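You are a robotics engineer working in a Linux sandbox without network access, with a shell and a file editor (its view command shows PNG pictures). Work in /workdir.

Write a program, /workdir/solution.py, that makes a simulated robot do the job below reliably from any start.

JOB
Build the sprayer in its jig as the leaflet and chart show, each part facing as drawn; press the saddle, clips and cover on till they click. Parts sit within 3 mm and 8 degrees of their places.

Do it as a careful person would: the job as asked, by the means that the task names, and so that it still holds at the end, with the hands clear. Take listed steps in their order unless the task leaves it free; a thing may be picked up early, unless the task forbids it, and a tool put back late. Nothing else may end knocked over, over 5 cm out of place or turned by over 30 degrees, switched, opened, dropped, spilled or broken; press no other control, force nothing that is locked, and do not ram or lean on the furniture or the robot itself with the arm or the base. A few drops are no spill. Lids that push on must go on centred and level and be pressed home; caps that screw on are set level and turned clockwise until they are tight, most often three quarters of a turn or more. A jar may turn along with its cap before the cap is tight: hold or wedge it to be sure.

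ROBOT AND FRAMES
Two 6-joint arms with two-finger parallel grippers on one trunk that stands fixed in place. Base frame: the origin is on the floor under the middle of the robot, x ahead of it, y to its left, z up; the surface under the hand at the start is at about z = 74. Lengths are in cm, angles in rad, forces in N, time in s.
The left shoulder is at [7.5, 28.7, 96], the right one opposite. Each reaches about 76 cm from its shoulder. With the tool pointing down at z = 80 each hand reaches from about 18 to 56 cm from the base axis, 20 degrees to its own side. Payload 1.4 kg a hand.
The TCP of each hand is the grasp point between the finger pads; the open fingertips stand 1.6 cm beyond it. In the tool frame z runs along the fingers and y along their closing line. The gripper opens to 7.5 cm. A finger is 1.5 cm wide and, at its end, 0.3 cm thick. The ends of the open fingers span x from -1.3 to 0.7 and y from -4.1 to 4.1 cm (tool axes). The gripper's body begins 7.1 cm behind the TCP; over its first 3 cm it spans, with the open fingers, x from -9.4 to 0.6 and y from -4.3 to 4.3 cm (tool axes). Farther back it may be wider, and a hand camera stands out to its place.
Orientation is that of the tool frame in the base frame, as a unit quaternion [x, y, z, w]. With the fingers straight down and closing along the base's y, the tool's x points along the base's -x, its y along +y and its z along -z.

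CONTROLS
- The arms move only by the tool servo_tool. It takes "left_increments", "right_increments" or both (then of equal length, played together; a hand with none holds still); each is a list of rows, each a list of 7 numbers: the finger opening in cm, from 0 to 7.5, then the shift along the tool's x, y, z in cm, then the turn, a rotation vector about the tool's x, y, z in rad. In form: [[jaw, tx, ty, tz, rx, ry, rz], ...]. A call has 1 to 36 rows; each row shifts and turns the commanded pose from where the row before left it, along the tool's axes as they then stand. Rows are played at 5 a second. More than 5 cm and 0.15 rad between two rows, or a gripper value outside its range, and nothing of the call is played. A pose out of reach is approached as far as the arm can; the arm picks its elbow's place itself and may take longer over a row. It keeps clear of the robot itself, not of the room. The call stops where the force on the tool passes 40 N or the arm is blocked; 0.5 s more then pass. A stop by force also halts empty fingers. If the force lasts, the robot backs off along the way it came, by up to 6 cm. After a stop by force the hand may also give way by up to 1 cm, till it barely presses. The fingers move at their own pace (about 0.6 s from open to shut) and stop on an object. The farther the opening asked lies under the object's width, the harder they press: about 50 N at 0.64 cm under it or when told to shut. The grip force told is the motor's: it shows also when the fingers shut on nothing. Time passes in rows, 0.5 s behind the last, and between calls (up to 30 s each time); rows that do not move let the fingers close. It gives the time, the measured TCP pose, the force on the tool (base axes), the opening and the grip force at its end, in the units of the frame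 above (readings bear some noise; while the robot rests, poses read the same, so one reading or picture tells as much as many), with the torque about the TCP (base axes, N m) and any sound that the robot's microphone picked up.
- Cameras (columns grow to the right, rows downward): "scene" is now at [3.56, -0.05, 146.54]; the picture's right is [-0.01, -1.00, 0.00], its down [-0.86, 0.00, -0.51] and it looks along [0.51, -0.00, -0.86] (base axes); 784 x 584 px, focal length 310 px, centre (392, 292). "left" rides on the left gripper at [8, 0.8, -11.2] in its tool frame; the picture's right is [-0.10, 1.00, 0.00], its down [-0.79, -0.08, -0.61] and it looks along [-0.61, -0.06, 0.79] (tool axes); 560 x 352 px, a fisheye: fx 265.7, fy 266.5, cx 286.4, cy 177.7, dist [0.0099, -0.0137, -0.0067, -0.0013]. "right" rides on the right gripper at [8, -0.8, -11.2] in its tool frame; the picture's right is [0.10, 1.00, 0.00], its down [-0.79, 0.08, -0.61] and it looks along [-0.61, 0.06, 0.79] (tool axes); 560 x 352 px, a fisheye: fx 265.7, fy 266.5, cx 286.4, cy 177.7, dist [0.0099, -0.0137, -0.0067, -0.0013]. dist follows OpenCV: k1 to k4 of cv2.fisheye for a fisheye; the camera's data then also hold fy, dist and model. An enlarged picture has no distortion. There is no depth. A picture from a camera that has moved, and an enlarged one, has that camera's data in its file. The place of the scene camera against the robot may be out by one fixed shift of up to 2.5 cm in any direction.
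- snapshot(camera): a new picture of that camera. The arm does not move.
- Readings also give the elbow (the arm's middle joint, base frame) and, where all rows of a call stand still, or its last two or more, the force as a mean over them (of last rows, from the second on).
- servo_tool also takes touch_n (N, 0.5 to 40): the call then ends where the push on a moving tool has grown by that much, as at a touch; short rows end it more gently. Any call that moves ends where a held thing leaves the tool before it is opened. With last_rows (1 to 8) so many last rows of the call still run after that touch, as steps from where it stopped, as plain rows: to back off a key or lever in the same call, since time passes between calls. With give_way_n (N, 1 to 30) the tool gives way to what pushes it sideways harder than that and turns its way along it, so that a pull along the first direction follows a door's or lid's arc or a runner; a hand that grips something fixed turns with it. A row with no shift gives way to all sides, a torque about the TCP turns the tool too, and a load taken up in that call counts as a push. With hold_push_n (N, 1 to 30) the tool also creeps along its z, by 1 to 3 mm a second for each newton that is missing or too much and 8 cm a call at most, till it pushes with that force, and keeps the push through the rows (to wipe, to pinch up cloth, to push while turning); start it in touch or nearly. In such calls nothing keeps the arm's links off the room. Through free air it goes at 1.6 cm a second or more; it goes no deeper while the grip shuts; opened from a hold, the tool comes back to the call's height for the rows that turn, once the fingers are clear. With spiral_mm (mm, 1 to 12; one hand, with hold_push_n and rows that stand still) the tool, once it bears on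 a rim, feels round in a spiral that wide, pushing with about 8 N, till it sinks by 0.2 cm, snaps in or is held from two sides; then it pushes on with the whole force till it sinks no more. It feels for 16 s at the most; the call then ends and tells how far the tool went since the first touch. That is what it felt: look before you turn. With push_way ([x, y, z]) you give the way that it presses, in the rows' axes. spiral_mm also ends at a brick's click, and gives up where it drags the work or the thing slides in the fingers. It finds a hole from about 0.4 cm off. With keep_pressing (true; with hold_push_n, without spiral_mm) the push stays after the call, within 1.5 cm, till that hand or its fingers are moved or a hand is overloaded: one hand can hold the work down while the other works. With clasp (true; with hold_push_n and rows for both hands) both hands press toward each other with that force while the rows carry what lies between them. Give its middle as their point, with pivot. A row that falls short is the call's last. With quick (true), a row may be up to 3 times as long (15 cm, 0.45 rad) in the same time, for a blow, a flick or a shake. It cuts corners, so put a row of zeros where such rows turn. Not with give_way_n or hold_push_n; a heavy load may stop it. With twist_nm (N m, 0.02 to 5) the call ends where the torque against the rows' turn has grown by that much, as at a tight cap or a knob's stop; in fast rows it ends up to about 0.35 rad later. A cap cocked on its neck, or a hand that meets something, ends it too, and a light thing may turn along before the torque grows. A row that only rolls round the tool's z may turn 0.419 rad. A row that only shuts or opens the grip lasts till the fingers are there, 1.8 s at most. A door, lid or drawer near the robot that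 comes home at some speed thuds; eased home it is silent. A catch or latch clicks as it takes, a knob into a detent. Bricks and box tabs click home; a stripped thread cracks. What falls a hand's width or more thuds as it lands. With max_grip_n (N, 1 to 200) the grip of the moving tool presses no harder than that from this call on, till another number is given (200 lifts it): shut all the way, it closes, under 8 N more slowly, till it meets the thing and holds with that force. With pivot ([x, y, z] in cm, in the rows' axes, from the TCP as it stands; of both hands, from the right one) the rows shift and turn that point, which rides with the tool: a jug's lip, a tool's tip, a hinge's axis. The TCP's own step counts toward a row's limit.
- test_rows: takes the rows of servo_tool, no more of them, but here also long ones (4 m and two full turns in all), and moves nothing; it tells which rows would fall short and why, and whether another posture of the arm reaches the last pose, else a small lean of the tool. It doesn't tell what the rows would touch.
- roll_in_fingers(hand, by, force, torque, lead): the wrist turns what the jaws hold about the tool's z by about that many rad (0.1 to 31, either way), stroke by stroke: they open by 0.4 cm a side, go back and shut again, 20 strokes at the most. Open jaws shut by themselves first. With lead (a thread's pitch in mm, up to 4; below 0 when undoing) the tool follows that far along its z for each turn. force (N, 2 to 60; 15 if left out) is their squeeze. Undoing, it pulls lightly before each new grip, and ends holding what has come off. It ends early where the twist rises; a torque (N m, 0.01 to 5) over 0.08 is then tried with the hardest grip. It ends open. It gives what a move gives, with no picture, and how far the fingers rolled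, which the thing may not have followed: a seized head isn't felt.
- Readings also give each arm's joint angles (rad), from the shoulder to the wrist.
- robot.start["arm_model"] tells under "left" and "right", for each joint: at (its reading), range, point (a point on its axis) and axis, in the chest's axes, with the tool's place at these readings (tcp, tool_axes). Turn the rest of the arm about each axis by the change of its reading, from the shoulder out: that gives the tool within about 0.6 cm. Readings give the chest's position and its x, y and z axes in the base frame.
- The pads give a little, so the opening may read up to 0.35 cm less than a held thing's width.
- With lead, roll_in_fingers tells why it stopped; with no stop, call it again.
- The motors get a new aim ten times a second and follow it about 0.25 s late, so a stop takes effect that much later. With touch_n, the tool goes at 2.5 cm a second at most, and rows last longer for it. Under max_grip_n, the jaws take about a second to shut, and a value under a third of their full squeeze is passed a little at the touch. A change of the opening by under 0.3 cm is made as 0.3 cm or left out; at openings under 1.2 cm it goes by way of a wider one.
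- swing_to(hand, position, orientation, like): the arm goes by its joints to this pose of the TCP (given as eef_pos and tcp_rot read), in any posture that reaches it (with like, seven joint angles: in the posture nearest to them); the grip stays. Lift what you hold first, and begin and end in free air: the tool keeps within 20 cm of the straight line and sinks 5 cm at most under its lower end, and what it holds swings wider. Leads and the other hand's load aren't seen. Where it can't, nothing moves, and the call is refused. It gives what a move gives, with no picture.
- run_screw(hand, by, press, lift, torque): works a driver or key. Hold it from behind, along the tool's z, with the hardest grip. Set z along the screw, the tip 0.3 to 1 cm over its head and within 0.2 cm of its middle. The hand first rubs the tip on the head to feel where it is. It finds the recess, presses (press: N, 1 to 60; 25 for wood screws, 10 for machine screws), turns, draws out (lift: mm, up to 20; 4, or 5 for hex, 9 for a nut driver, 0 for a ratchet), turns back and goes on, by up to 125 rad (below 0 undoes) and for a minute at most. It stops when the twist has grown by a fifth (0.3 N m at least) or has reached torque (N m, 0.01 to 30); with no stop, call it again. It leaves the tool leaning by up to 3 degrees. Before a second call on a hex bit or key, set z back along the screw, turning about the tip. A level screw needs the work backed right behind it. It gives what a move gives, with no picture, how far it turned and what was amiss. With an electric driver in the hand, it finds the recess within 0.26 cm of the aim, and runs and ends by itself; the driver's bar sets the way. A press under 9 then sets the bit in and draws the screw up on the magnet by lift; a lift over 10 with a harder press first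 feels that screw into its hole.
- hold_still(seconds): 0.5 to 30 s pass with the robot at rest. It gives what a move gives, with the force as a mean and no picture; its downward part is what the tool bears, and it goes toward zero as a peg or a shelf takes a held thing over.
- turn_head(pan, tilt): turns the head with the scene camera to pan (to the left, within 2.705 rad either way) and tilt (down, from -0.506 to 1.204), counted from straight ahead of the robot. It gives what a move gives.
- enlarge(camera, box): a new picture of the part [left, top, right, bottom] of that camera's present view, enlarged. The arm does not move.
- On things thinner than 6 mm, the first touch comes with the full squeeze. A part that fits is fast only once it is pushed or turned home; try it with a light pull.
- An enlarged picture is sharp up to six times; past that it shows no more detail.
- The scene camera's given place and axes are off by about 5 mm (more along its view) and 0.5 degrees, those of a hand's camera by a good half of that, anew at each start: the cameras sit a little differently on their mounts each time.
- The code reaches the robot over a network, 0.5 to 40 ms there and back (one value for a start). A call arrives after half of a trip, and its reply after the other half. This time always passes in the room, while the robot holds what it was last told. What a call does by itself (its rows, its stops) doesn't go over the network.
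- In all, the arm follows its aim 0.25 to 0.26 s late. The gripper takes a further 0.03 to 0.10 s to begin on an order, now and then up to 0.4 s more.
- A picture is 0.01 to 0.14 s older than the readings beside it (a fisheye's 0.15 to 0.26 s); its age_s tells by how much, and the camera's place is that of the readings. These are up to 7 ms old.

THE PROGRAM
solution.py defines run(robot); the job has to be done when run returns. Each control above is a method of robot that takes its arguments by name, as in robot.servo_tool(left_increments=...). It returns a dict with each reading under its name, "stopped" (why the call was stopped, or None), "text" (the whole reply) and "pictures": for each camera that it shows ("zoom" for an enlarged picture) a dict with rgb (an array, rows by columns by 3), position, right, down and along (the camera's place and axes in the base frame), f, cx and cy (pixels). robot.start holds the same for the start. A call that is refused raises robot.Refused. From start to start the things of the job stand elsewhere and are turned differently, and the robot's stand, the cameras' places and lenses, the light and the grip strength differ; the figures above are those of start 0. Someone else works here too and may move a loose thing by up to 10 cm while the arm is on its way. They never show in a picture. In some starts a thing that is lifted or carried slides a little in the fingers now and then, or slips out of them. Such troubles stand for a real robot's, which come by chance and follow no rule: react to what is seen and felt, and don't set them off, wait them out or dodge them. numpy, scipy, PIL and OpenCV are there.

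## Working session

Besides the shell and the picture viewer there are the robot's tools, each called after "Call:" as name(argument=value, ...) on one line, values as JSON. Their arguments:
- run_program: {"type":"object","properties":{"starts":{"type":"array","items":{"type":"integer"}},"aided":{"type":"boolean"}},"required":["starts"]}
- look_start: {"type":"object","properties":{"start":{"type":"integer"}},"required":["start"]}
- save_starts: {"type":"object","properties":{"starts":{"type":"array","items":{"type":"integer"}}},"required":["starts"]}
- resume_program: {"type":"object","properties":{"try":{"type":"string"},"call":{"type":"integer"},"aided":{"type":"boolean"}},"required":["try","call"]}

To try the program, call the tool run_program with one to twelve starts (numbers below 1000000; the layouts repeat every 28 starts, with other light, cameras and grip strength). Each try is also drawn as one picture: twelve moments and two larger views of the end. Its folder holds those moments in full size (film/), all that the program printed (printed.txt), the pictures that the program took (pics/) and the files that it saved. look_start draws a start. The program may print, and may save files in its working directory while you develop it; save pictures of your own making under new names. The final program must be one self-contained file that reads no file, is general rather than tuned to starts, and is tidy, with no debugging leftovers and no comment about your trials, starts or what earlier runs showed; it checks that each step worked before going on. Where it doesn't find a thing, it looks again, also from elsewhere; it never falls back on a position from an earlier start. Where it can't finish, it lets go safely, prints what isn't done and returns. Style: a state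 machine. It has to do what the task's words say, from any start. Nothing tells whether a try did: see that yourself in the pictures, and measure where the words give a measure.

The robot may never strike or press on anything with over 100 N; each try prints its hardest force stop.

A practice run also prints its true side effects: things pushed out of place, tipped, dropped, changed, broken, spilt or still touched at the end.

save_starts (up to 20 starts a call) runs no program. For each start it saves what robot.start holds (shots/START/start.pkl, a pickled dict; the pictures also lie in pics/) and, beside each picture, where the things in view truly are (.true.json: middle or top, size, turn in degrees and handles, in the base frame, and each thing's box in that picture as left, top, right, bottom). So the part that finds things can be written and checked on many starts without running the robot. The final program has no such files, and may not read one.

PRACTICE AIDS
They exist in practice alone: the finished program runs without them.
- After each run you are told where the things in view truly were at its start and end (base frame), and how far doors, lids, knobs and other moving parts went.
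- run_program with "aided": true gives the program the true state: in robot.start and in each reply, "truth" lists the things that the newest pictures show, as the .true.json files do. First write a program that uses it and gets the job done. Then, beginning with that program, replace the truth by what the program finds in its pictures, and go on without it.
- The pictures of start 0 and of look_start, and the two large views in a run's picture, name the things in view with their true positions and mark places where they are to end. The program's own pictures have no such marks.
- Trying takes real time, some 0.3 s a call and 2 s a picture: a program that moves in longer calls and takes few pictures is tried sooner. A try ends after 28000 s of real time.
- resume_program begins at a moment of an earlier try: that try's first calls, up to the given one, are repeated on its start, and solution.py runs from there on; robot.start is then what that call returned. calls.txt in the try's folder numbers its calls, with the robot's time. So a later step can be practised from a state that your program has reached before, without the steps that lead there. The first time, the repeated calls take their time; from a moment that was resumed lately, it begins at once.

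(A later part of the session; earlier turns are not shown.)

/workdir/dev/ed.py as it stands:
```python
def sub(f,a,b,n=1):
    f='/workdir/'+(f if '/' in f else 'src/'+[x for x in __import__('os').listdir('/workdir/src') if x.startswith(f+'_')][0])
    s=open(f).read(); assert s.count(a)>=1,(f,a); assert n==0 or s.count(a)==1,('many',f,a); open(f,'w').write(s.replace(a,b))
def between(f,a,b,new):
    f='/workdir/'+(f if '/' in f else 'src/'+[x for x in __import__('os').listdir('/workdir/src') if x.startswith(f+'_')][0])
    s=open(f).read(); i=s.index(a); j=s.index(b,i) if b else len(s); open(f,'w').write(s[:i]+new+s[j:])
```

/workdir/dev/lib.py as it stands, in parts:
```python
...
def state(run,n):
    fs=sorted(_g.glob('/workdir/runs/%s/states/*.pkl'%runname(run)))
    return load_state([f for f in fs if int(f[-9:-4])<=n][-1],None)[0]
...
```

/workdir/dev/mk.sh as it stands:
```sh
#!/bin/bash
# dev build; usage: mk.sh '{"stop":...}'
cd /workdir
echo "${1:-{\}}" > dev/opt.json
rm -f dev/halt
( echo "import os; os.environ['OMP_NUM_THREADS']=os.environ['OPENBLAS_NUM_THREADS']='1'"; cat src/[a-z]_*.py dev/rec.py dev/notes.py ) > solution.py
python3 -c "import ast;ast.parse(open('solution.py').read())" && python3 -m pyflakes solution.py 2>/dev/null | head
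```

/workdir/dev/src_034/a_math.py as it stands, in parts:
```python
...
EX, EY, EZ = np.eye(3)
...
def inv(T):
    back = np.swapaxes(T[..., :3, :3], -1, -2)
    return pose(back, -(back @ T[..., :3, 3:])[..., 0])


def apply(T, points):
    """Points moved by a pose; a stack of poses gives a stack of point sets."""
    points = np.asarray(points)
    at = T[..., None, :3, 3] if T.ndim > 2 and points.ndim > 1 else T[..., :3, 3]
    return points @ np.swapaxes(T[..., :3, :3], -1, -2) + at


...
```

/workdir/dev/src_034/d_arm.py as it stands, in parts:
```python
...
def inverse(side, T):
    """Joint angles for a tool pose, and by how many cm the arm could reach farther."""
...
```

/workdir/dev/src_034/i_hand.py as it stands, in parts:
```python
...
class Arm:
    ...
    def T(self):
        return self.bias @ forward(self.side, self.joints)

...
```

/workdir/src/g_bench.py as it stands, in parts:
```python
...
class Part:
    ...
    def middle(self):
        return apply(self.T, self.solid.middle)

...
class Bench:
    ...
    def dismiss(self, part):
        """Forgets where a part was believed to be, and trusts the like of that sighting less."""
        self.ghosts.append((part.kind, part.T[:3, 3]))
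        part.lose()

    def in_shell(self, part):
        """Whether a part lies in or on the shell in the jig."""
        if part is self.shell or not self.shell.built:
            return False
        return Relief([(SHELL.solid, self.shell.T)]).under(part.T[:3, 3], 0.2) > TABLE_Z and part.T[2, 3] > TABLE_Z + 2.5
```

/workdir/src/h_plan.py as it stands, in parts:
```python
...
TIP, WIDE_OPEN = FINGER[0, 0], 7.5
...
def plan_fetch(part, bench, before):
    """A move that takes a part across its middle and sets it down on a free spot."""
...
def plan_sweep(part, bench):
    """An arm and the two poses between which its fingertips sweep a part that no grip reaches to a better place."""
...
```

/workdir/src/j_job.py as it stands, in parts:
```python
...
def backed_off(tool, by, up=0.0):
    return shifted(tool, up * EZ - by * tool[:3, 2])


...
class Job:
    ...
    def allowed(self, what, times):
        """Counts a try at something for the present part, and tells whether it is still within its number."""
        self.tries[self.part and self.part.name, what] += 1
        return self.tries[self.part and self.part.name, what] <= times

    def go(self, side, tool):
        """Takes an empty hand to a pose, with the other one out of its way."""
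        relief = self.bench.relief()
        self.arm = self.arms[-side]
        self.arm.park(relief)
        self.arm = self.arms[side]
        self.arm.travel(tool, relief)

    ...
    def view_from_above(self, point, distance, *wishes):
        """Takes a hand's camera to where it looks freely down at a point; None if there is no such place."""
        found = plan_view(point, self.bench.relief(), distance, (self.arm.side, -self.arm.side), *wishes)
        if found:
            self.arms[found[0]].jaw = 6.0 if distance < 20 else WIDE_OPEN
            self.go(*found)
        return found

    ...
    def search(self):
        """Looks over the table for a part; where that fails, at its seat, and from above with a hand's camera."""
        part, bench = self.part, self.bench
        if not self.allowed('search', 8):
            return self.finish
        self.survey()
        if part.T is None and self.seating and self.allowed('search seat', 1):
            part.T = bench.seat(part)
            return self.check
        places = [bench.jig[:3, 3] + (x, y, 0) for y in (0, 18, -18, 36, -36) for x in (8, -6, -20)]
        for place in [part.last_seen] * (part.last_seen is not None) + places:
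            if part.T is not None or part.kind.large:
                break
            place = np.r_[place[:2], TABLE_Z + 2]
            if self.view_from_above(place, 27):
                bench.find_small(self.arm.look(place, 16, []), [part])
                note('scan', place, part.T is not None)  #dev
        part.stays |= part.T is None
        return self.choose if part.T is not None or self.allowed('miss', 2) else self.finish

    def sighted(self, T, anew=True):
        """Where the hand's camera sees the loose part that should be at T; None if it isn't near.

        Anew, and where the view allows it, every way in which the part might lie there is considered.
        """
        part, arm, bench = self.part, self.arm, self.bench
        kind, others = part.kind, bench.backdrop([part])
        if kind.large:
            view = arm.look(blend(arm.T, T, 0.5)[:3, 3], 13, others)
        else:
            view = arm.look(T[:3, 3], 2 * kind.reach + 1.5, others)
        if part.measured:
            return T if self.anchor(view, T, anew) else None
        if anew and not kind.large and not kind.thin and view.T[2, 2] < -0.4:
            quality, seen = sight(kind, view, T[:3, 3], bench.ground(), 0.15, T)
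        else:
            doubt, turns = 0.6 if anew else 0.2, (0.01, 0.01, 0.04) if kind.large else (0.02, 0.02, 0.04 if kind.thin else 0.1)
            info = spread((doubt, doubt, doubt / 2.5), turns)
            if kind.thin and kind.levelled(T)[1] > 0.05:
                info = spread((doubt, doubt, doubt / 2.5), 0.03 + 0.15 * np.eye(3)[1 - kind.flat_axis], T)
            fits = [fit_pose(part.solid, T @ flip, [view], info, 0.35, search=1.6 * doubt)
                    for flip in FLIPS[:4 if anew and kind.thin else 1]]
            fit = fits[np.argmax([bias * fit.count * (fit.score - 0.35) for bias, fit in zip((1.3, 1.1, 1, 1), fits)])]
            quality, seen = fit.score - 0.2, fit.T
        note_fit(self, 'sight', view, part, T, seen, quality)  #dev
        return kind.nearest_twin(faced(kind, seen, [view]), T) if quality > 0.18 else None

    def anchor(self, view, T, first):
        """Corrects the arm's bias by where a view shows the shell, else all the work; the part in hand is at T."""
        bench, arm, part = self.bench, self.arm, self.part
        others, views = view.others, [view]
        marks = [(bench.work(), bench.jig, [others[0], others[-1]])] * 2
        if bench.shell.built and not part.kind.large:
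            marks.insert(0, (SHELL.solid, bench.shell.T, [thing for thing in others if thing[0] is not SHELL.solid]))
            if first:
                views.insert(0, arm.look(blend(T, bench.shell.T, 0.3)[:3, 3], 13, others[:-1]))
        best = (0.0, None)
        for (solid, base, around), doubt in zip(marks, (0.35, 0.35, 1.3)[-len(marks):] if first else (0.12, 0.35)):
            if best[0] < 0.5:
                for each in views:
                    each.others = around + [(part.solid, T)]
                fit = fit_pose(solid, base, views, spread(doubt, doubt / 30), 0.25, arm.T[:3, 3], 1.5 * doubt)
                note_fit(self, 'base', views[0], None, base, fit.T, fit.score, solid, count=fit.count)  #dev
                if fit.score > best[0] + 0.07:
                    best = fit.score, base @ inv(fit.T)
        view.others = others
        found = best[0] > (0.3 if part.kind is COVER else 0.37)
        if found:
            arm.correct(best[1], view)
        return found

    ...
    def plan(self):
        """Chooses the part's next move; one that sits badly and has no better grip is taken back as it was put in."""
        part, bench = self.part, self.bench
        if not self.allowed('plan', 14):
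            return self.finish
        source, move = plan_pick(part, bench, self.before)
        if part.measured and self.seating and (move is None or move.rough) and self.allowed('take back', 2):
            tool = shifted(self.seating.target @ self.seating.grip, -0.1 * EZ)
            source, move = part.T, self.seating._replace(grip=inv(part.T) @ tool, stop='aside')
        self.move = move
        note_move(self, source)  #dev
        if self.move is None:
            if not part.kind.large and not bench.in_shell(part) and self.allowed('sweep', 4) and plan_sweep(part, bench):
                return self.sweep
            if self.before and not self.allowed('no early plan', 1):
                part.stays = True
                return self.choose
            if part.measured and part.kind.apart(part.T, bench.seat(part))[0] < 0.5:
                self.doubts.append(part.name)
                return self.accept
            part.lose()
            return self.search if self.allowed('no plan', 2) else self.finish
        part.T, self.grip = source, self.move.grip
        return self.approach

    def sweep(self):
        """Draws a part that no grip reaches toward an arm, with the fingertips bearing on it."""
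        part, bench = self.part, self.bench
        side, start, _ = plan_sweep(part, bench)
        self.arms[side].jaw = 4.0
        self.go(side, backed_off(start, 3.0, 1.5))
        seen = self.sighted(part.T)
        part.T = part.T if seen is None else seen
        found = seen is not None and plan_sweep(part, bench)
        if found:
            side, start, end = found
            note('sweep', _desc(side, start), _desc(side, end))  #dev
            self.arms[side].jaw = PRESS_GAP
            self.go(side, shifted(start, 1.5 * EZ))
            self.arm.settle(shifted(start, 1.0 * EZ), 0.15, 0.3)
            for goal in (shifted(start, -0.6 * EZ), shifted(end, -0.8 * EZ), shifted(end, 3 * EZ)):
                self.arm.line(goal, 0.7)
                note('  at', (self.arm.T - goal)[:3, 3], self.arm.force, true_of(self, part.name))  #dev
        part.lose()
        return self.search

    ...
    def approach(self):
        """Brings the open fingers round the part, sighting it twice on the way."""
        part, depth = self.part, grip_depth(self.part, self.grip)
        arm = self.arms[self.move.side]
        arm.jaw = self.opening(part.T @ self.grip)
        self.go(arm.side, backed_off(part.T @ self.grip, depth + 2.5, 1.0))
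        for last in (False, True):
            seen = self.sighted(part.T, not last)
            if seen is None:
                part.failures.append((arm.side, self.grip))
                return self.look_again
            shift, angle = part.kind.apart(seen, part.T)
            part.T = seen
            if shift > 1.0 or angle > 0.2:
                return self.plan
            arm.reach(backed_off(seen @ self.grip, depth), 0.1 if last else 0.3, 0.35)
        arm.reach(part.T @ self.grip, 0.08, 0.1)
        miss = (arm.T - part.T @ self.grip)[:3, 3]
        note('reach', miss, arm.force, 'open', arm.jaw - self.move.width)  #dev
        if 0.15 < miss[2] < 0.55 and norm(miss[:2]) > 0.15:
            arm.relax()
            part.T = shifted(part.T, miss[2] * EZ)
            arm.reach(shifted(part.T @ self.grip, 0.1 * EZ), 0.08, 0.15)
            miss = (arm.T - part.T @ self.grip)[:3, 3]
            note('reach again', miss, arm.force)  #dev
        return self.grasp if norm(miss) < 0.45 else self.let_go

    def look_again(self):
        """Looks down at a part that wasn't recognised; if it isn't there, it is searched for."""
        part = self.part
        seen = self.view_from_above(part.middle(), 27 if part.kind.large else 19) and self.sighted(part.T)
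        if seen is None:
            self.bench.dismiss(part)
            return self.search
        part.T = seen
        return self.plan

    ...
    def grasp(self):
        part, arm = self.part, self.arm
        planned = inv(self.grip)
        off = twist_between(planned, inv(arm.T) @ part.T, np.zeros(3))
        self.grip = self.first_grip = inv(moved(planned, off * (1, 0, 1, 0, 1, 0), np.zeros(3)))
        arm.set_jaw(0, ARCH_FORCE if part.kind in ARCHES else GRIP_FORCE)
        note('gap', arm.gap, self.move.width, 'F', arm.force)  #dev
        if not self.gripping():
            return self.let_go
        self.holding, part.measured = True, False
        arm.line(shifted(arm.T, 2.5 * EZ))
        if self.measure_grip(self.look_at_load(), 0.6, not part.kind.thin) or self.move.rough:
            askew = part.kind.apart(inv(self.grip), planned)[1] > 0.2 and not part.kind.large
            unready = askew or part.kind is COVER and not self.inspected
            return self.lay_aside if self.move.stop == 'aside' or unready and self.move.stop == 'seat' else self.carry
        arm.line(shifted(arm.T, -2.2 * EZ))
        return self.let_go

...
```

```bash
cd /workdir; cat src/g_bench.py; cat dev/lib.py
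```

```text
# ---------------------------------------------------------------- what is believed of the bench

ROBOT_FRONT, ROBOT_PLATE_Z = 19.5, 91.0


class Part:
    """One part of the sprayer: where it is, if that is known, and whether it is built in."""

    def __init__(self, name, kind):
        self.name, self.kind, self.solid = name, kind, kind.solid
        self.T, self.last_seen, self.measured = None, None, False
        self.built, self.clicked, self.stays = False, False, False
        self.failures, self.presses = [], []

    def middle(self):
        return apply(self.T, self.solid.middle)

    def lose(self):
        self.T, self.last_seen, self.measured = None, self.last_seen if self.T is None else self.middle(), False


class Bench:
    """The jig, the kitting boards, the parts, and what stands behind them."""

    def __init__(self):
        self.parts = [Part(name, kind) for name, kind in LEAFLET]
        self.shell = self.parts[0]
        self.jig, self.boards = None, {}
        self.scene_camera, self.ghosts = None, []
        self.top, self.walls = None, Relief().height
        self.walls[:round((ROBOT_FRONT - Relief.LOW[0]) / Relief.CELL)] = ROBOT_PLATE_Z

    def seat(self, part):
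        """The pose that a part has when it is built in."""
        shell = self.shell.T if self.shell.built else self.jig @ pose(at=SHELL_IN_JIG)
        return shell @ pose(at=SEATS.get(part.name, (0, 0, 0)))

    def things(self, but=()):
        return ([(JIG, self.jig)] * (self.jig is not None) + [(KITTING_BOARDS[side], T) for side, T in self.boards.items()]
                + [(p.solid, p.T) for p in self.parts if p.T is not None and p not in but])

    def backdrop(self, but=()):
        return [(TABLE, pose())] + self.things(but)

    def relief(self, but=(), built=()):
        """The height of everything, with some parts left out and some as if they were built in."""
        relief = Relief(self.things(but) + [(p.solid, self.seat(p)) for p in built])
        np.maximum(relief.height, self.walls, out=relief.height)
        return relief

    def work(self):
        """The jig with all that is built in it, as one solid in the jig's frame."""
        return Solid(JIG.pieces + [piece.placed(inv(self.jig) @ part.T)
                                   for part in self.parts if part.built for piece in part.solid.pieces])

    def follow_shell(self, view):
        """Shifts the shell, and all that is in it, to where a hand's camera sees it in the jig."""
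        hand, pivot, fits = view.others[-1], self.shell.T[:3, 3], []
        for solid, T, info, search in ((SHELL.solid, self.shell.T, spread(0.4, 0.012), 0.8),
                                       (JIG, self.jig, spread((0.2, 0.2, 0.02), (0.001, 0.001, 0.01)), 0.3)):
            view.others = [thing for thing in self.backdrop() if thing[0] is not solid] + [hand]
            fits.append(fit_pose(solid, T, [view], info, 0.25, pivot, search))
            change = T @ inv(fits[-1].T)
            view.T = change @ view.T
        note('SHELL', fits[0].score, fits[1].score, twist_between(self.shell.T, change @ self.shell.T, pivot) / (1, 1, 1, DEG, DEG, DEG))  #dev
        for part in self.parts:
            if part.built and min(fit.score for fit in fits) > 0.45:
                part.T = change @ part.T

    def unseated(self, view):
        """The small parts that count as built in, but which a hand's camera doesn't show in their seats."""
        hand, parts = view.others[-1], []
        for part in self.parts:
            if part.built and not part.kind.large:
                view.others = self.backdrop([part]) + [hand]
                fit = fit_pose(part.solid, part.T, [view], spread((0.3, 0.3, 0.1), (0.03, 0.03, 0.12)), 0.3, search=0.3)
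                shift, angle = part.kind.apart(fit.T, part.T)
                parts += [part] * bool(fit.score < 0.32 or shift > 0.25 or angle > 7 * DEG)
        return parts

    def ground(self):
        """What a small part can come to lie on."""
        plates = [(Solid(KITTING_BOARDS[side].pieces[:1]), T) for side, T in self.boards.items()]
        return Relief([(JIG, self.jig)] + plates + [(p.solid, p.T) for p in self.parts
                                                    if p.T is not None and (p.kind.large or p.built)])

    def on_table(self, points):
        """How far inside the table's free top each point lies."""
        index = np.rint((points[..., :2] - Relief.LOW) / Plan.CELL).astype(int)
        index = np.clip(index, 0, np.array(self.top.shape) - 1)
        return self.top[index[..., 0], index[..., 1]]

    def find_jig(self, view):
        """Finds the jig in the scene camera's view and takes it as the measure of level and height."""
        plan = Plan(view)
        fits = plan.find(JIG, TABLE_Z + PLATE, np.arange(-30, 31, 5) * DEG, np.zeros(plan.table.shape, bool),
                         [(TABLE, pose())], spread((2, 2, 1.5), (0.01, 0.01, 0.06)))
        if not fits or fits[0].score < 0.4:
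            return False
        seen = fits[0].T
        jig = moved(seen, np.r_[0, 0, 0, rotvec(aligning(seen[:3, 2], EZ))], view.T[:3, 3])
        self.jig = shifted(jig, EZ * (TABLE_Z + PLATE - jig[2, 3]))
        self.scene_camera = inv(seen) @ view.T
        return True

    def find_large(self, view):
        """Finds the loose large things and the free part of the table's top."""
        plan = Plan(view)
        self.boards = {}
        loose = [p for p in self.parts if p.kind.large and not p.built]
        for part in loose:
            part.T = None
        taken = plan.cover(np.zeros(plan.table.shape, np.uint8), JIG, self.jig)

        def best_fits(solid):
            fits = plan.find(solid, TABLE_Z - solid.lo[2], np.arange(0, 360, 6) * DEG, taken,
                             self.backdrop(), spread((1.5, 1.5, 0.3), (0.03, 0.03, 0.06)))
            return [fit._replace(T=settled(solid, fit.T, view.T[:3, 3], Relief())) for fit in fits[:1] if fit.score > 0.55]

        for part in loose[::-1]:
            for fit in best_fits(part.solid):
                part.T = fit.T
                plan.cover(taken, part.solid, fit.T)
        for _ in KITTING_BOARDS:
            options = [(fit, side) for side, solid in KITTING_BOARDS.items() if side not in self.boards for fit in best_fits(solid)]
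            if options:
                fit, side = max(options, key=lambda option: option[0].score)
                level = pose(aligning(fit.T[:3, 2], EZ) @ fit.T[:3, :3], (*fit.T[:2, 3], TABLE_Z + 0.8))
                self.boards[side] = fit_pose(KITTING_BOARDS[side], level, [view.around(level[:3, 3], 16)],
                                             spread((1, 1, 0.01), (1e-3, 1e-3, 0.03))).T
                plan.cover(taken, KITTING_BOARDS[side], fit.T)
        if self.top is None:
            self.outline(plan.table | (taken > 0), plan)

    def outline(self, free, plan):
        """Takes the free top from a map of it; what borders on it at the back is kept clear of."""
        free = cv2.morphologyEx(free.astype(np.uint8), cv2.MORPH_CLOSE, np.ones((5, 5)))
        free = cv2.morphologyEx(free, cv2.MORPH_OPEN, np.ones((7, 7)))
        edge = max(cv2.findContours(free, cv2.RETR_EXTERNAL, cv2.CHAIN_APPROX_SIMPLE)[0], key=cv2.contourArea)
        free = cv2.drawContours(np.zeros_like(free), [edge], -1, 1, cv2.FILLED)
        free = cv2.morphologyEx(free, cv2.MORPH_CLOSE, np.ones((17, 17)))
        inside, outside = (cv2.distanceTransform(mask, cv2.DIST_L2, 3) * plan.CELL for mask in (free, 1 - free))
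        behind = outside * (plan.x[:, None] > 55)
        self.top = inside - outside - 10 * behind
        walls = (TABLE_Z + np.minimum(4 * behind, 30)).astype(np.float32)
        self.walls = np.maximum(self.walls, cv2.resize(walls, self.walls.shape[::-1]))

    def find_small(self, view, parts):
        """Looks for these lost small parts in a view, on the table and then along its edge."""
        view.others = self.backdrop()
        slots = {kind: self.boards[side] @ pose(at=place) for kind, (side, place) in SLOTS.items() if side in self.boards}
        for where in (lambda points: self.on_table(points) > 0, lambda points: abs(self.on_table(points) + 1) < 1.5):
            parts = [part for part in parts if part.T is None]
            known = [(p.solid, p.T) for p in self.parts if p.T is not None and not p.kind.large]
            found = find_parts([part.kind for part in parts], view, self.ground(), where, known, self.ghosts, slots)
            for part, seen in zip(parts, found):
                part.T = seen and seen.T

    def survey(self, view):
        """Finds the loose things in the scene camera's view; parts that are still where they were are kept."""
        view.T = self.jig @ self.scene_camera
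        self.find_large(view)
        small = [p for p in self.parts if not p.kind.large and not p.built and not p.measured]
        for part in small:
            if part.T is not None:
                close = view.around(part.T[:3, 3], 2 * part.kind.reach + 1)
                close.others = self.backdrop([part])
                if fit_pose(part.solid, part.T, [close], spread(0.4, 0.03), 0.3, search=0.8, most=300).score < 0.5:
                    part.lose()
        self.find_small(view, [part for part in small if part.T is None])

    def dismiss(self, part):
        """Forgets where a part was believed to be, and trusts the like of that sighting less."""
        self.ghosts.append((part.kind, part.T[:3, 3]))
        part.lose()

    def in_shell(self, part):
        """Whether a part lies in or on the shell in the jig."""
        if part is self.shell or not self.shell.built:
            return False
        return Relief([(SHELL.solid, self.shell.T)]).under(part.T[:3, 3], 0.2) > TABLE_Z and part.T[2, 3] > TABLE_Z + 2.5
import glob as _g
for _f in sorted(_g.glob(__import__('os').environ.get('SRC','/workdir/src')+'/[a-z]_*.py')):
    exec(compile(open(_f).read(),_f,'exec'))
from util import load,save,sheet,runpics
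import json,pickle,time
np.set_printoptions(precision=3,suppress=True,linewidth=170)
def draw(view,things,k=1,col=(255,0,0),img=None,gain=1):
    im=cv2.resize(np.clip(view.raw*np.float32(view.gain)*gain,0,255).astype(np.uint8),None,fx=k,fy=k,interpolation=cv2.INTER_CUBIC) if img is None else img
    for s,T in things:
        e=visible_edges(s,T,view,step=2.5/k,most=9000)
        for p in e.pixels:
            u,v=np.round((p+.5)*k-.5).astype(int)
            if 0<=u<im.shape[1] and 0<=v<im.shape[0]: im[v,u]=col
    return im
def bundle(build,par,free,obs,reaches=(.3,.2,.12,.08,.05,.04),psig=.3,verbose=True,others=None):
    """obs: list of [view,T,info,Tmean]; refines poses and model parameters"""
    p0=dict(par);free=list(free);m=len(free)
    for reach in reaches:
        S=build(par);dE=np.stack([(build({**par,k:par[k]+1e-3}).edges-S.edges)/1e-3 for k in free]) if m else np.zeros((0,)+S.edges.shape)
        sets=[]
        for o in obs:
            v,T=o[0],o[1];e=visible_edges(S,T,v,step=3,most=2500)
            if len(e.pixels)<5: sets.append(None);continue
            piv=apply(T,S.middle);J=edge_jacobian(v,e,piv)
            d=dE[:,e.index,0]*(1-e.along[:,None])+dE[:,e.index,1]*e.along[:,None]
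            Jp=np.einsum('knj,nj->nk',d@T[:3,:3].T,J[:,:3])
            px=max(3,reach*v.scale(e.points.mean(0)))
            sets.append((e,np.c_[J,Jp],px,piv,*edge_evidence(v,e,px)))
        n=6*len(obs)+m;x=np.zeros(n)
        for share in (.6,.5,.42,.35,.3,.27,.27):
            H=np.eye(n)*1e-6;g=np.zeros(n);sc=[]
            H[n-m:,n-m:]+=np.eye(m)/psig**2;g[n-m:]-=np.array([par[k]-p0[k] for k in free])/psig**2
            for i,s in enumerate(sets):
                if s is None: sc.append(0);continue
                e,J,px,piv,pl,st=s;ix=np.r_[6*i:6*i+6,n-m:n];sg=max(.8,share*px)
                su,of,tot=matched(pl,st,J@x[ix],sg);w=e.weights*su/(4*sg*sg)
                H[np.ix_(ix,ix)]+=J.T@(w[:,None]*J);g[ix]+=J.T@(w*of)
                H[6*i:6*i+6,6*i:6*i+6]+=obs[i][2];g[6*i:6*i+6]-=obs[i][2]@twist_between(obs[i][3],obs[i][1],piv)
                sc.append(e.weights@np.minimum(1,1.6*matched(pl,st,J@x[ix],1.3)[2])/e.weights.sum())
            x=np.linalg.solve(H,g)
        for i,s in enumerate(sets):
            if s: obs[i][1]=moved(obs[i][1],x[6*i:6*i+6],s[3])
        for k,dx in zip(free,x[n-m:]): par[k]+=dx
    sd=np.sqrt(np.diag(np.linalg.inv(H)))[n-m:]
    if verbose:
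        print('scores',np.round(sc,2));print(', '.join('%s=%.3f%s'%(k,par[k],'' if s<.02 else '(%.2f)'%s) for k,s in zip(free,sd)))
    return par
def autogain(rgb):
    c=cv2.blur(rgb,(5,5))[::4,::4].reshape(-1,3).astype(np.float32)/255
    u,v=chroma(c);m=(v-u>.4)&(v-u<1.0)&(np.abs(u+v)<.3)
    if m.sum()<50: return np.ones(3)
    return np.ones(3)*np.clip(.3/np.median(c[m].mean(1)),.6,1.5)
def V(f):
    return View.of(load(f))
def calls(run):
    """recorded calls of a run; pictures get their file name"""
    import os
    d=f'/workdir/runs/{run}';L=[];f=open(d+'/calls.pkl','rb')
    while True:
        try:L.append(pickle.load(f))
        except EOFError:break
    fs=sorted((f for f in _g.glob(d+'/pics/*.png') if '/000_' not in f),key=lambda f:int(f.split('/')[-1].split('_')[0]))
    if L[0][2]['t']>0: fs=fs[len(fs)-sum(len(r.get('pictures',{})) for _,_,r,_ in L[1:]):]
    fs=iter(fs)
    for n,(name,k,r,tag) in enumerate(L):
        for c,p in r.get('pictures',{}).items(): p['file']=next(fs,None) if n else f'{d}/pics/000_{c}.png'
    return L
def pic(p):
    from PIL import Image
    return dict(p,rgb=np.array(Image.open(p['file']).convert('RGB')))
def Q(r,h): return np.array(r[h+'_joint angles'])[[0,1,3,4,5,6]]
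def mosaic_view(run,k=0):
    L=calls(runname(run));truth={}
    for n,a,r,t in [c for c in L[1:] if c[0]=='enlarge' and c[1]['camera']=='scene'][8*k:8*k+8]:
        for x in r.get('truth') or []: truth[x['name'],tuple(x['centre'])]=x
    return scene_of(run,k),list(truth.values())
import glob
def runname(a): return glob.glob('/workdir/runs/%s*'%a)[0].split('/')[-1]
def fits(run):
    f=open('/workdir/runs/%s/fits.pkl'%runname(run),'rb');L=[]
    while True:
        try:L.append(pickle.load(f))
        except EOFError:return L
class Recorder: pass
_tm=time;_pk=pickle
exec(open('/workdir/dev/notes.py').read())
def note(*a): print('   ',*map(_fmt,a))
def state(run,n):
    fs=sorted(_g.glob('/workdir/runs/%s/states/*.pkl'%runname(run)))
    return load_state([f for f in fs if int(f[-9:-4])<=n][-1],None)[0]
def offs(run): return int(open('/workdir/runs/%s/log.txt'%runname(run)).read().split()[0])
_C={}
def view_of(run,n,what=None):
    """the view of a logged fit, and its record"""
    run=runname(run)
    if run not in _C:_C[run]=calls(run),fits(run)
    L,F=_C[run];f=[f for f in F if f[0]==n and what in(None,f[1])][0]
    v=View.of(pic(L[n-offs(run)][2]['pictures']['zoom']));v.T=f[6];v.others=[(TABLE,pose()),(hand_solid(max(f[10],0)),f[9])]
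    return v,f
def scene_of(run,k=0):
    L=calls(runname(run));tiles=[r['pictures']['zoom'] for n,a,r,t in L[1:] if n=='enlarge' and a['camera']=='scene'][8*k:8*k+8];tiles=[pic(t) for t in tiles]
    v=View.of(dict(tiles[0],rgb=np.vstack([np.hstack([t['rgb'] for t in tiles[:4]]),np.hstack([t['rgb'] for t in tiles[4:8]])])))
    v.T=View.of(pic([r['pictures']['scene'] for n,a,r,t in L[1:] if n=='snapshot'][k])).T
    return v
class Replay:
    """a robot that gives the recorded replies in their order"""
    class Refused(Exception): pass
    def __init__(s,run):
        s.L=calls(runname(run));s.n=0;s.start=s._r(0);s.t=0;s.truth={}
    def _r(s,n):
        r=dict(s.L[n][2]);r['pictures']={c:pic(p) for c,p in r.get('pictures',{}).items()};return r
    def __getattr__(s,name):
        def g(**k):
            s.n+=1;assert s.L[s.n][0]==name,(s.n,name,s.L[s.n][0]);return s._r(s.n)
        return g
```

```bash
cd /workdir/dev; cat > t_far.py <<'E'
from lib import *
import sys
for run,n,i in [('035_start20',50,8),('035_start23',75,4),('035_start27',51,5)]:
    j=state(run,n); b=j.bench; p=j.part
    print(run,p.name,None if p.T is None else p.T[:3,3], len(p.failures))
    if p.T is None: continue
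    p.failures=[]
    t=time.time(); m=plan_fetch(p,b,())
    if m: 
        tool=p.T@m.grip
        print(' fetch',m.side,m.width,round(m.cost,1),'z',tool[:3,2],'y',tool[:3,1],'tip-mid',apply(tool,TIP*EZ)-p.middle(),'slack',inverse(m.side,tool)[1],round(time.time()-t,1))
    else: print(' no fetch')
    t=time.time(); s=plan_sweep(p,b)
    if s: print(' sweep',s[0],apply(s[1],TIP*EZ)-p.middle(),s[1][:3,2],(s[2]-s[1])[:3,3],round(time.time()-t,1))
    else: print(' no sweep')
E
python3 t_far.py; for r in 20 23 27; do grep -n -m12 -E "MOVE|NO PLAN|gap" ../runs/035_start$r/log.txt | tail -3 | cut -c1-220; done
```

```text
215:    gap 2.10 2.20 F [0.50 0.30 -0.70]
249:    gap 3.12 3.20 F [0.10 0.10 0.20]
272:    gap 3.08 3.20 F [0.20 -0.10 -1.10]
15:    gap 2.57 2.60 F [-1.30 -0.70 -0.10]
33:    gap 0.00 3.80 F [-0.30 -1.20 0.30]
283:    gap 2.15 2.20 F [-0.30 -0.40 0.20]
301:    gap 2.13 2.20 F [-0.40 1.00 -0.60]
337:    gap 3.09 3.20 F [-1.70 0.30 0.00]Traceback (most recent call last):
  File "/workdir/dev/t_far.py", line 5, in <module>
    print(run,p.name,None if p.T is None else p.T[:3,3], len(p.failures))
              ^^^^^^
AttributeError: 'NoneType' object has no attribute 'name'
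```

```bash
cd /workdir/dev; ls ../runs/035_start20/states | tr '\n' ' ' | cut -c1-400; echo; tail -12 ../runs/035_start20/log.txt | cut -c1-220; echo; head -40 ../runs/035_start23/log.txt | cut -c1-200; echo; grep -n "jet" ../runs/035_start27/log.txt | head -20 | cut -c1-200
```

```text
00000.pkl 00040.pkl 00050.pkl 00059.pkl 00071.pkl 00074.pkl 00075.pkl 00083.pkl 00087.pkl 00088.pkl 00099.pkl 00112.pkl 00115.pkl 00116.pkl 00124.pkl 00133.pkl 00137.pkl 00140.pkl 00155.pkl 00158.pkl 00159.pkl 00162.pkl 00166.pkl 00167.pkl 00176.pkl 00179.pkl 00180.pkl 00204.pkl 00211.pkl 00215.pkl 00220.pkl 00229.pkl 00232.pkl 00233.pkl 00236.pkl 00240.pkl 00241.pkl 00254.pkl 00257.pkl 00258.pkl 

    CHECK trigger switch 0.13 6.20
614 t=895 real=1259 accept trigger switch
614 t=895 real=1259 choose trigger switch
614 t=895 real=1259 plan battery cell
    NO PLAN
614 t=895 real=1260 search battery cell
    TRAVEL MISS [0.77 0.98 -0.27]
    survey: jig [62.61 4.34] boards [1, -1] missing []
625 t=903 real=1282 choose battery cell
625 t=903 real=1282 plan battery cell
    NO PLAN
625 t=903 real=1283 finish battery cell

0 t=0 real=0 set_up 
    cal left 7 7
    cal right 7 14
    calibration [-0.01 0.01 0.00 0.09 0.04 0.01 -0.12 0.14 -0.26 -0.00 -0.00 -0.00] [0.01 -0.01 0.01 0.03 -0.00 0.06 -0.20 0.04 0.21 -0.00 -0.00 0.00 -0.41 2.05 0.02] [6.00 3.00 10.00 4.00 6.00 4.00 4
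41 t=75 real=82 survey 
    survey: jig [54.66 -7.08] boards [1, -1] missing []
51 t=80 real=183 choose 
51 t=80 real=183 plan water pump
    R w2.6 c8.3 [56.16 -7.27 77.72] t22 az65 r0 sl2.0 -> [37.89 -17.82 76.72] t23 az-60 r0 sl19.6 table
51 t=80 real=186 approach water pump
    53 sight 0.66 [0.15 0.22 -0.04] [-0.60 0.30 -0.80]  s-0.3%
    55 sight 0.63 [-0.05 0.12 0.01] [-0.60 0.50 0.20]  s0.1%
    reach [0.15 0.05 0.11] [-1.10 -0.40 -1.00] open 1.80
63 t=124 real=209 grasp water pump
    gap 2.57 2.60 F [-1.30 -0.70 -0.10]
    66 held 0.82 [0.13 0.03 0.35] [-0.10 -3.10 0.10] n232 s0.8%
66 t=128 real=214 carry water pump
67 t=133 real=219 put_down water pump
    68 held 0.83 [-0.013 0.010 -0.003] [-0.10 -1.10 0.20] n238 s0.8%
    down [0.07 0.10 -0.05 0.00 -0.00 -0.00] [-0.60 -0.30 3.60]
70 t=136 real=224 release water pump
    released 3.43 [-0.11 -0.02 -0.15]
74 t=142 real=228 relocate water pump
    75 sight 0.69 [0.08 -0.17 -0.12] [0.70 0.40 -0.20]  s0.3%
75 t=142 real=229 choose water pump
75 t=142 real=230 plan inline filter
    R w3.8 c7.0 [67.91 -5.23 76.13] t51 az30 r0 sl2.7 -> [36.87 -5.13 76.13] t51 az45 r0 sl29.7 table ROUGH
75 t=142 real=231 approach inline filter
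    77 sight 0.29 [0.29 -0.01 0.04] [-0.10 -0.10 0.50]  s0.1%
    80 sight 0.18 [-0.03 0.11 0.01] [0.00 0.00 0.10]  s0.1%
    reach [-0.032 -0.028 -0.038] [0.40 -0.10 -0.50] open 1.80
86 t=158 real=246 grasp inline filter
    gap 0.00 3.80 F [-0.30 -1.20 0.30]
87 t=161 real=248 let_go inline filter
90 t=165 real=250 relocate inline filter
    91 sight -0.08 [0.60 -0.32 0.33] [0.00 0.10 11.60]  s-0.1%
91 t=165 real=252 choose inline filter
91 t=165 real=252 search inline filter
    survey: jig [54.66 -7.08] boards [1, -1] missing []
101 t=171 real=273 choose inline filter

8:51 t=86 real=192 plan brass jet
10:51 t=86 real=193 approach brass jet
14:55 t=122 real=212 look_again brass jet
17:57 t=126 real=217 plan brass jet
19:57 t=126 real=218 approach brass jet
25:68 t=146 real=234 let_go brass jet
26:71 t=150 real=237 relocate brass jet
29:72 t=150 real=239 choose brass jet
30:72 t=150 real=242 plan brass jet
32:72 t=150 real=244 approach brass jet
37:77 t=160 real=253 look_again brass jet
40:79 t=164 real=258 plan brass jet
42:79 t=164 real=259 approach brass jet
48:92 t=183 real=275 grasp brass jet
50:93 t=185 real=276 let_go brass jet
51:96 t=189 real=279 relocate brass jet
53:97 t=189 real=280 choose brass jet
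54:97 t=189 real=284 search brass jet
56:107 t=197 real=309 choose brass jet
57:107 t=197 real=311 plan brass jet
```

```bash
cd /workdir/dev; cat > t_far.py <<'E'
from lib import *
import sys
for run,n,nm in [('035_start20',625,'battery cell'),('035_start23',76,'inline filter'),('035_start27',52,'brass jet')]:
    j=state(run,n); b=j.bench; p=[q for q in b.parts if q.name==nm][0]
    print(run,p.name,None if p.T is None else p.T[:3,3], len(p.failures))
    if p.T is None: continue
    print(p.T[:3,:3], 'low',apply(p.T,p.solid.corners)[:,2].min(), 'jigframe', apply(inv(b.jig),p.middle()))
    p.failures=[]
    t=time.time(); m=plan_fetch(p,b,())
    if m: 
        tool=p.T@m.grip
        print(' fetch',m.side,m.width,round(m.cost,1),'z',tool[:3,2],'y',tool[:3,1],'tip-mid',apply(tool,TIP*EZ)-p.middle(),'slack',inverse(m.side,tool)[1],round(time.time()-t,1))
    else: print(' no fetch')
    t=time.time(); s=plan_sweep(p,b)
    if s: print(' sweep',s[0],apply(s[1],TIP*EZ)-p.middle(),s[1][:3,2],(s[2]-s[1])[:3,3],round(time.time()-t,1))
    else: print(' no sweep')
E
python3 t_far.py
```

```text
035_start20 battery cell [76.585 -8.925 74.894] 0
[[-0.818 -0.573  0.047]
 [ 0.553 -0.806 -0.211]
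 [ 0.158 -0.147  0.976]] low 73.48533956194538 jigframe [ 14.498 -12.689  -0.106]
 no fetch
 sweep -1 [0.    2.    1.252] [ 0.83   0.248 -0.5  ] [ 0. -7.  0.] 0.5
035_start23 inline filter [69.293 -4.435 74.9  ] 0
[[ 0.609 -0.793 -0.016]
 [ 0.793  0.609 -0.02 ]
 [ 0.025 -0.     1.   ]] low 73.99953228375398 jigframe [14.675  2.388 -0.1  ]
 fetch -1 3.8 10.9 z [ 0.673  0.389 -0.629] y [-0.5    0.866  0.   ] tip-mid [0.363 0.209 0.252] slack 1.902640447342094 0.8
 sweep -1 [0.518 1.932 0.302] [ 0.744 -0.068 -0.664] [-1.812 -6.761  0.   ] 0.8
035_start27 brass jet [66.863  4.123 74.797] 0
[[ 0.417  0.903  0.107]
 [-0.874  0.43  -0.227]
 [-0.251  0.001  0.968]] low 73.99802870757485 jigframe [16.068 -0.708 -0.203]
 fetch 1 2.3 8.0 z [ 0.525 -0.525 -0.669] y [ 0.707  0.707 -0.   ] tip-mid [ 0.35  -0.211 -0.008] slack 2.1036960652480587 1.0
 sweep 1 [ 0.388 -1.449  0.613] [ 0.527 -0.225 -0.819] [-1.812  6.761  0.   ] 0.8
```

```bash
cd /workdir/dev; cat > /tmp/e.py <<'E'
from ed import *
sub('g',"self.T, self.last_seen, self.measured = None, None, False\n","self.T, self.last_seen, self.measured, self.confirmed = None, None, False, False\n")
sub('g',"        self.T, self.last_seen, self.measured = None, self.last_seen if self.T is None else self.middle(), False\n",
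"        self.T, self.last_seen = None, self.last_seen if self.T is None else self.middle()\n        self.measured = self.confirmed = False\n")
sub('j',"if not self.allowed('search', 8):","if not self.allowed('search', 12):")
sub('j',"if not self.allowed('plan', 14):","if not self.allowed('plan', 28):")
sub('j',"if anew and not kind.large and not kind.thin and view.T[2, 2] < -0.4:","if anew and not (kind.large or kind.thin or part.confirmed) and view.T[2, 2] < -0.4:")
sub('j',"""        if self.move is None:
            if not part.kind.large and not bench.in_shell(part) and self.allowed('sweep', 4) and plan_sweep(part, bench):
                return self.sweep
""","""        out_of_reach = move is None or move.rough and len(part.failures) > 3
        if out_of_reach and not (part.kind.large or bench.in_shell(part)) and plan_sweep(part, bench) and self.allowed('sweep', 6):
            return self.sweep
        if move is None:
""")
sub('j',"""        side, start, _ = plan_sweep(part, bench)
        self.arms[side].jaw = 4.0
        self.go(side, backed_off(start, 3.0, 1.5))
        seen = self.sighted(part.T)
        part.T = part.T if seen is None else seen
        found = seen is not None and plan_sweep(part, bench)
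""","""        seen = self.sighted_from_above()
        part.T, part.failures = part.T if seen is None else seen, []
        found = plan_sweep(part, bench)
""")
sub('j',"""    def anchor(self, view, T, first):""","""    def sighted_from_above(self):
        part = self.part
        part.confirmed = False
        return self.view_from_above(part.middle(), 27 if part.kind.large else 19) and self.sighted(part.T)

    def anchor(self, view, T, first):""")
sub('j',"""        seen = self.view_from_above(part.middle(), 27 if part.kind.large else 19) and self.sighted(part.T)
        if seen is None:
            self.bench.dismiss(part)
            return self.search
        part.T = seen
""","""        seen = self.sighted_from_above()
        if seen is None:
            self.bench.dismiss(part)
            return self.search
        part.T, part.confirmed = seen, not part.measured
""")
sub('j',"""        \"\"\"Brings the open fingers round the part, sighting it twice on the way.\"\"\"""",
"""        \"\"\"Brings the open fingers round the part, sighting it twice on the way unless it is hidden and just confirmed.\"\"\"""")
sub('j',"""            if seen is None:
                part.failures.append((arm.side, self.grip))
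                return self.look_again
""","""            if seen is None and not part.confirmed:
                part.failures.append((arm.side, self.grip))
                return self.look_again
            seen = part.T if seen is None else seen
""")
sub('j',"""        part, arm = self.part, self.arm
        planned = inv(self.grip)
""","""        part, arm, planned = self.part, self.arm, inv(self.grip)
""")
sub('j',"self.holding, part.measured = True, False","self.holding, part.measured, part.confirmed = True, False, False")
sub('j',"""        part = self.part
        part.measured = False
        if not self.bench.in_shell(part):""","""        part = self.part
        part.measured = part.confirmed = False
        if not self.bench.in_shell(part):""")
E
PYTHONPATH=. python3 /tmp/e.py; cat notes.py | head -70; cat rec.py
```

```text
# ---- development notes (not part of the final program)
import os as _os, io as _io, json as _js, glob as _gl
cv2.setNumThreads(1)
_OPT = _js.load(open('/workdir/dev/opt.json'))
_T0 = _tm.time()
def _fmt(a):
    if isinstance(a, np.ndarray): return '[' + ' '.join(('%.2f' if abs(a).max() > .09 else '%.3f') % x for x in a.ravel()) + ']'
    return '%.2f' % a if isinstance(a, float) else str(a)
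def note(*a):
    with open('log.txt', 'a') as f: print('   ', *map(_fmt, a), file=f)
def _named():
    return {id(v): k for k, v in globals().items() if isinstance(v, (Kind, Solid, type))}
class _P(_pk.Pickler):
    def persistent_id(s, o):
        return 'robot' if isinstance(o, Recorder) else s.names.get(id(o))
class _U(_pk.Unpickler):
    def persistent_load(s, k): return s.robot if k == 'robot' else globals()[k]
def checkpoint(job, state):
    import zlib
    r = job.robot
    with open('log.txt', 'a') as f:
        print('%d t=%.0f real=%.0f %s %s' % (r.n, r.t, _tm.time() - _T0, state.__name__, job.part.name if job.part else ''), file=f)
    _os.makedirs('states', exist_ok=True)
    b = _io.BytesIO(); p = _P(b); p.names = _named()
    p.names.update({id(k.solid): n + '.solid' for n, k in globals().items() if isinstance(k, Kind)})
    p.dump((job, state.__name__, {h: {k: v for k, v in q.items()} for h, q in r.start['pictures'].items() if h != 'scene'} if 0 else None))
    name = 'states/%05d.pkl' % r.n
    if not _os.path.exists(name): open(name, 'wb').write(zlib.compress(b.getvalue(), 1))
    stop = _OPT.get('stop')
    if stop and state.__name__ == 'choose' and any(p.built and p.name == stop for p in job.bench.parts): raise SystemExit
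    if _os.path.exists('/workdir/dev/halt'): raise SystemExit
def load_state(path, robot):
    import zlib
    u = _U(_io.BytesIO(zlib.decompress(open(path, 'rb').read()))); u.robot = robot
    u.persistent_load = lambda k: robot if k == 'robot' else eval(k, globals())
    return u.load()
def resumed(robot):
    try:
        if robot.start['t'] == 0:
            job = Job(robot); job.run(job.set_up)
        else:
            run, n = _OPT['resume']; robot.n = n
            job, state, _ = load_state('/workdir/runs/%s/states/%05d.pkl' % (run, n), robot)
            _arm = globals()['Arm']; globals()['Arm'] = lambda *a: None
            fresh = Job(robot); globals()['Arm'] = _arm
            for o, new in [(job, fresh), (job.bench, Bench())] + [(p, Part(p.name, p.kind)) for p in job.bench.parts]:
                for k, v in vars(new).items(): vars(o).setdefault(k, v)
            exec(_OPT.get('patch', ''), dict(globals(), job=job))
            if _OPT.get('x'): exec(open('/workdir/dev/' + _OPT['x']).read(), dict(globals(), job=job))
            job.run(getattr(job, _OPT.get('state') or state))
    except SystemExit:
        print('halted')
    print('calls', robot.n, 'sim', robot.t, 'real', round(_tm.time() - _T0))
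    return True
def _draw(view, things):
    im = np.clip((view.raw * np.float32(view.gain) / 255) ** .8 * 255, 0, 255).astype(np.uint8)
    for s, T, col in things:
        for p in visible_edges(s, T, view, step=3, most=4000).pixels:
            u, v = np.round(p).astype(int)
            if 0 <= u < im.shape[1] and 0 <= v < im.shape[0]: im[v, u] = col
    return im
def _save(name, im):
    _os.makedirs('ov', exist_ok=True); cv2.imwrite('ov/%s.jpg' % name, im[..., ::-1], [1, 92])
def note_fit(job, what, view, part, A, B, score, solid=None, count=None, quiet=0):
    solid = solid or part.solid
    if B is None: note(what, 'NONE'); _save('%05d_%s' % (job.robot.n, what), _draw(view, [])); return
    if part is not None and not part.kind.large: B = part.kind.nearest_twin(B, A)
    H = job.arm.T; d = twist_between(A, B, H[:3, 3] if solid.radius > 8 else A[:3, 3])


# ---- development recorder (not part of the final program)
import pickle as _pk, time as _tm
np.set_printoptions(precision=3, suppress=True, linewidth=170)
class Recorder:
    def __init__(s, robot):
        s._r = robot; s.start = robot.start; s.Refused = robot.Refused; s.n = 0; s.t = robot.start['t']
        s.truth = {}; s.tag = None; s._f = open('calls.pkl', 'wb'); s._put('start', {}, robot.start); s.last = robot.start; s.tag = None
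    def _put(s, name, k, r):
        r = dict(r)
        if 'pictures' in r: r['pictures'] = {c: {a: b for a, b in p.items() if a != 'rgb'} for c, p in r['pictures'].items()}
        _pk.dump((name, k, r, getattr(s, 'tag', None)), s._f); s._f.flush()
    def __getattr__(s, name):
        f = getattr(s._r, name)
        def g(**k):
            try: r = f(**k)
            except s.Refused as e:
                s._put(name, k, {'refused': str(e)}); raise
            new = {}
            for x in r.get('truth') or []: new[x['name'], sum(q[0] == x['name'] for q in new)] = x
            s.truth.update(new)
            s.n += 1; s._put(name, k, r); s.t = r.get('t', s.t); s.last = r if 't' in r else s.last
            return r
        return g
```

```bash
cd /workdir; dev/mk.sh '{}'
```

```text
(no output)
```

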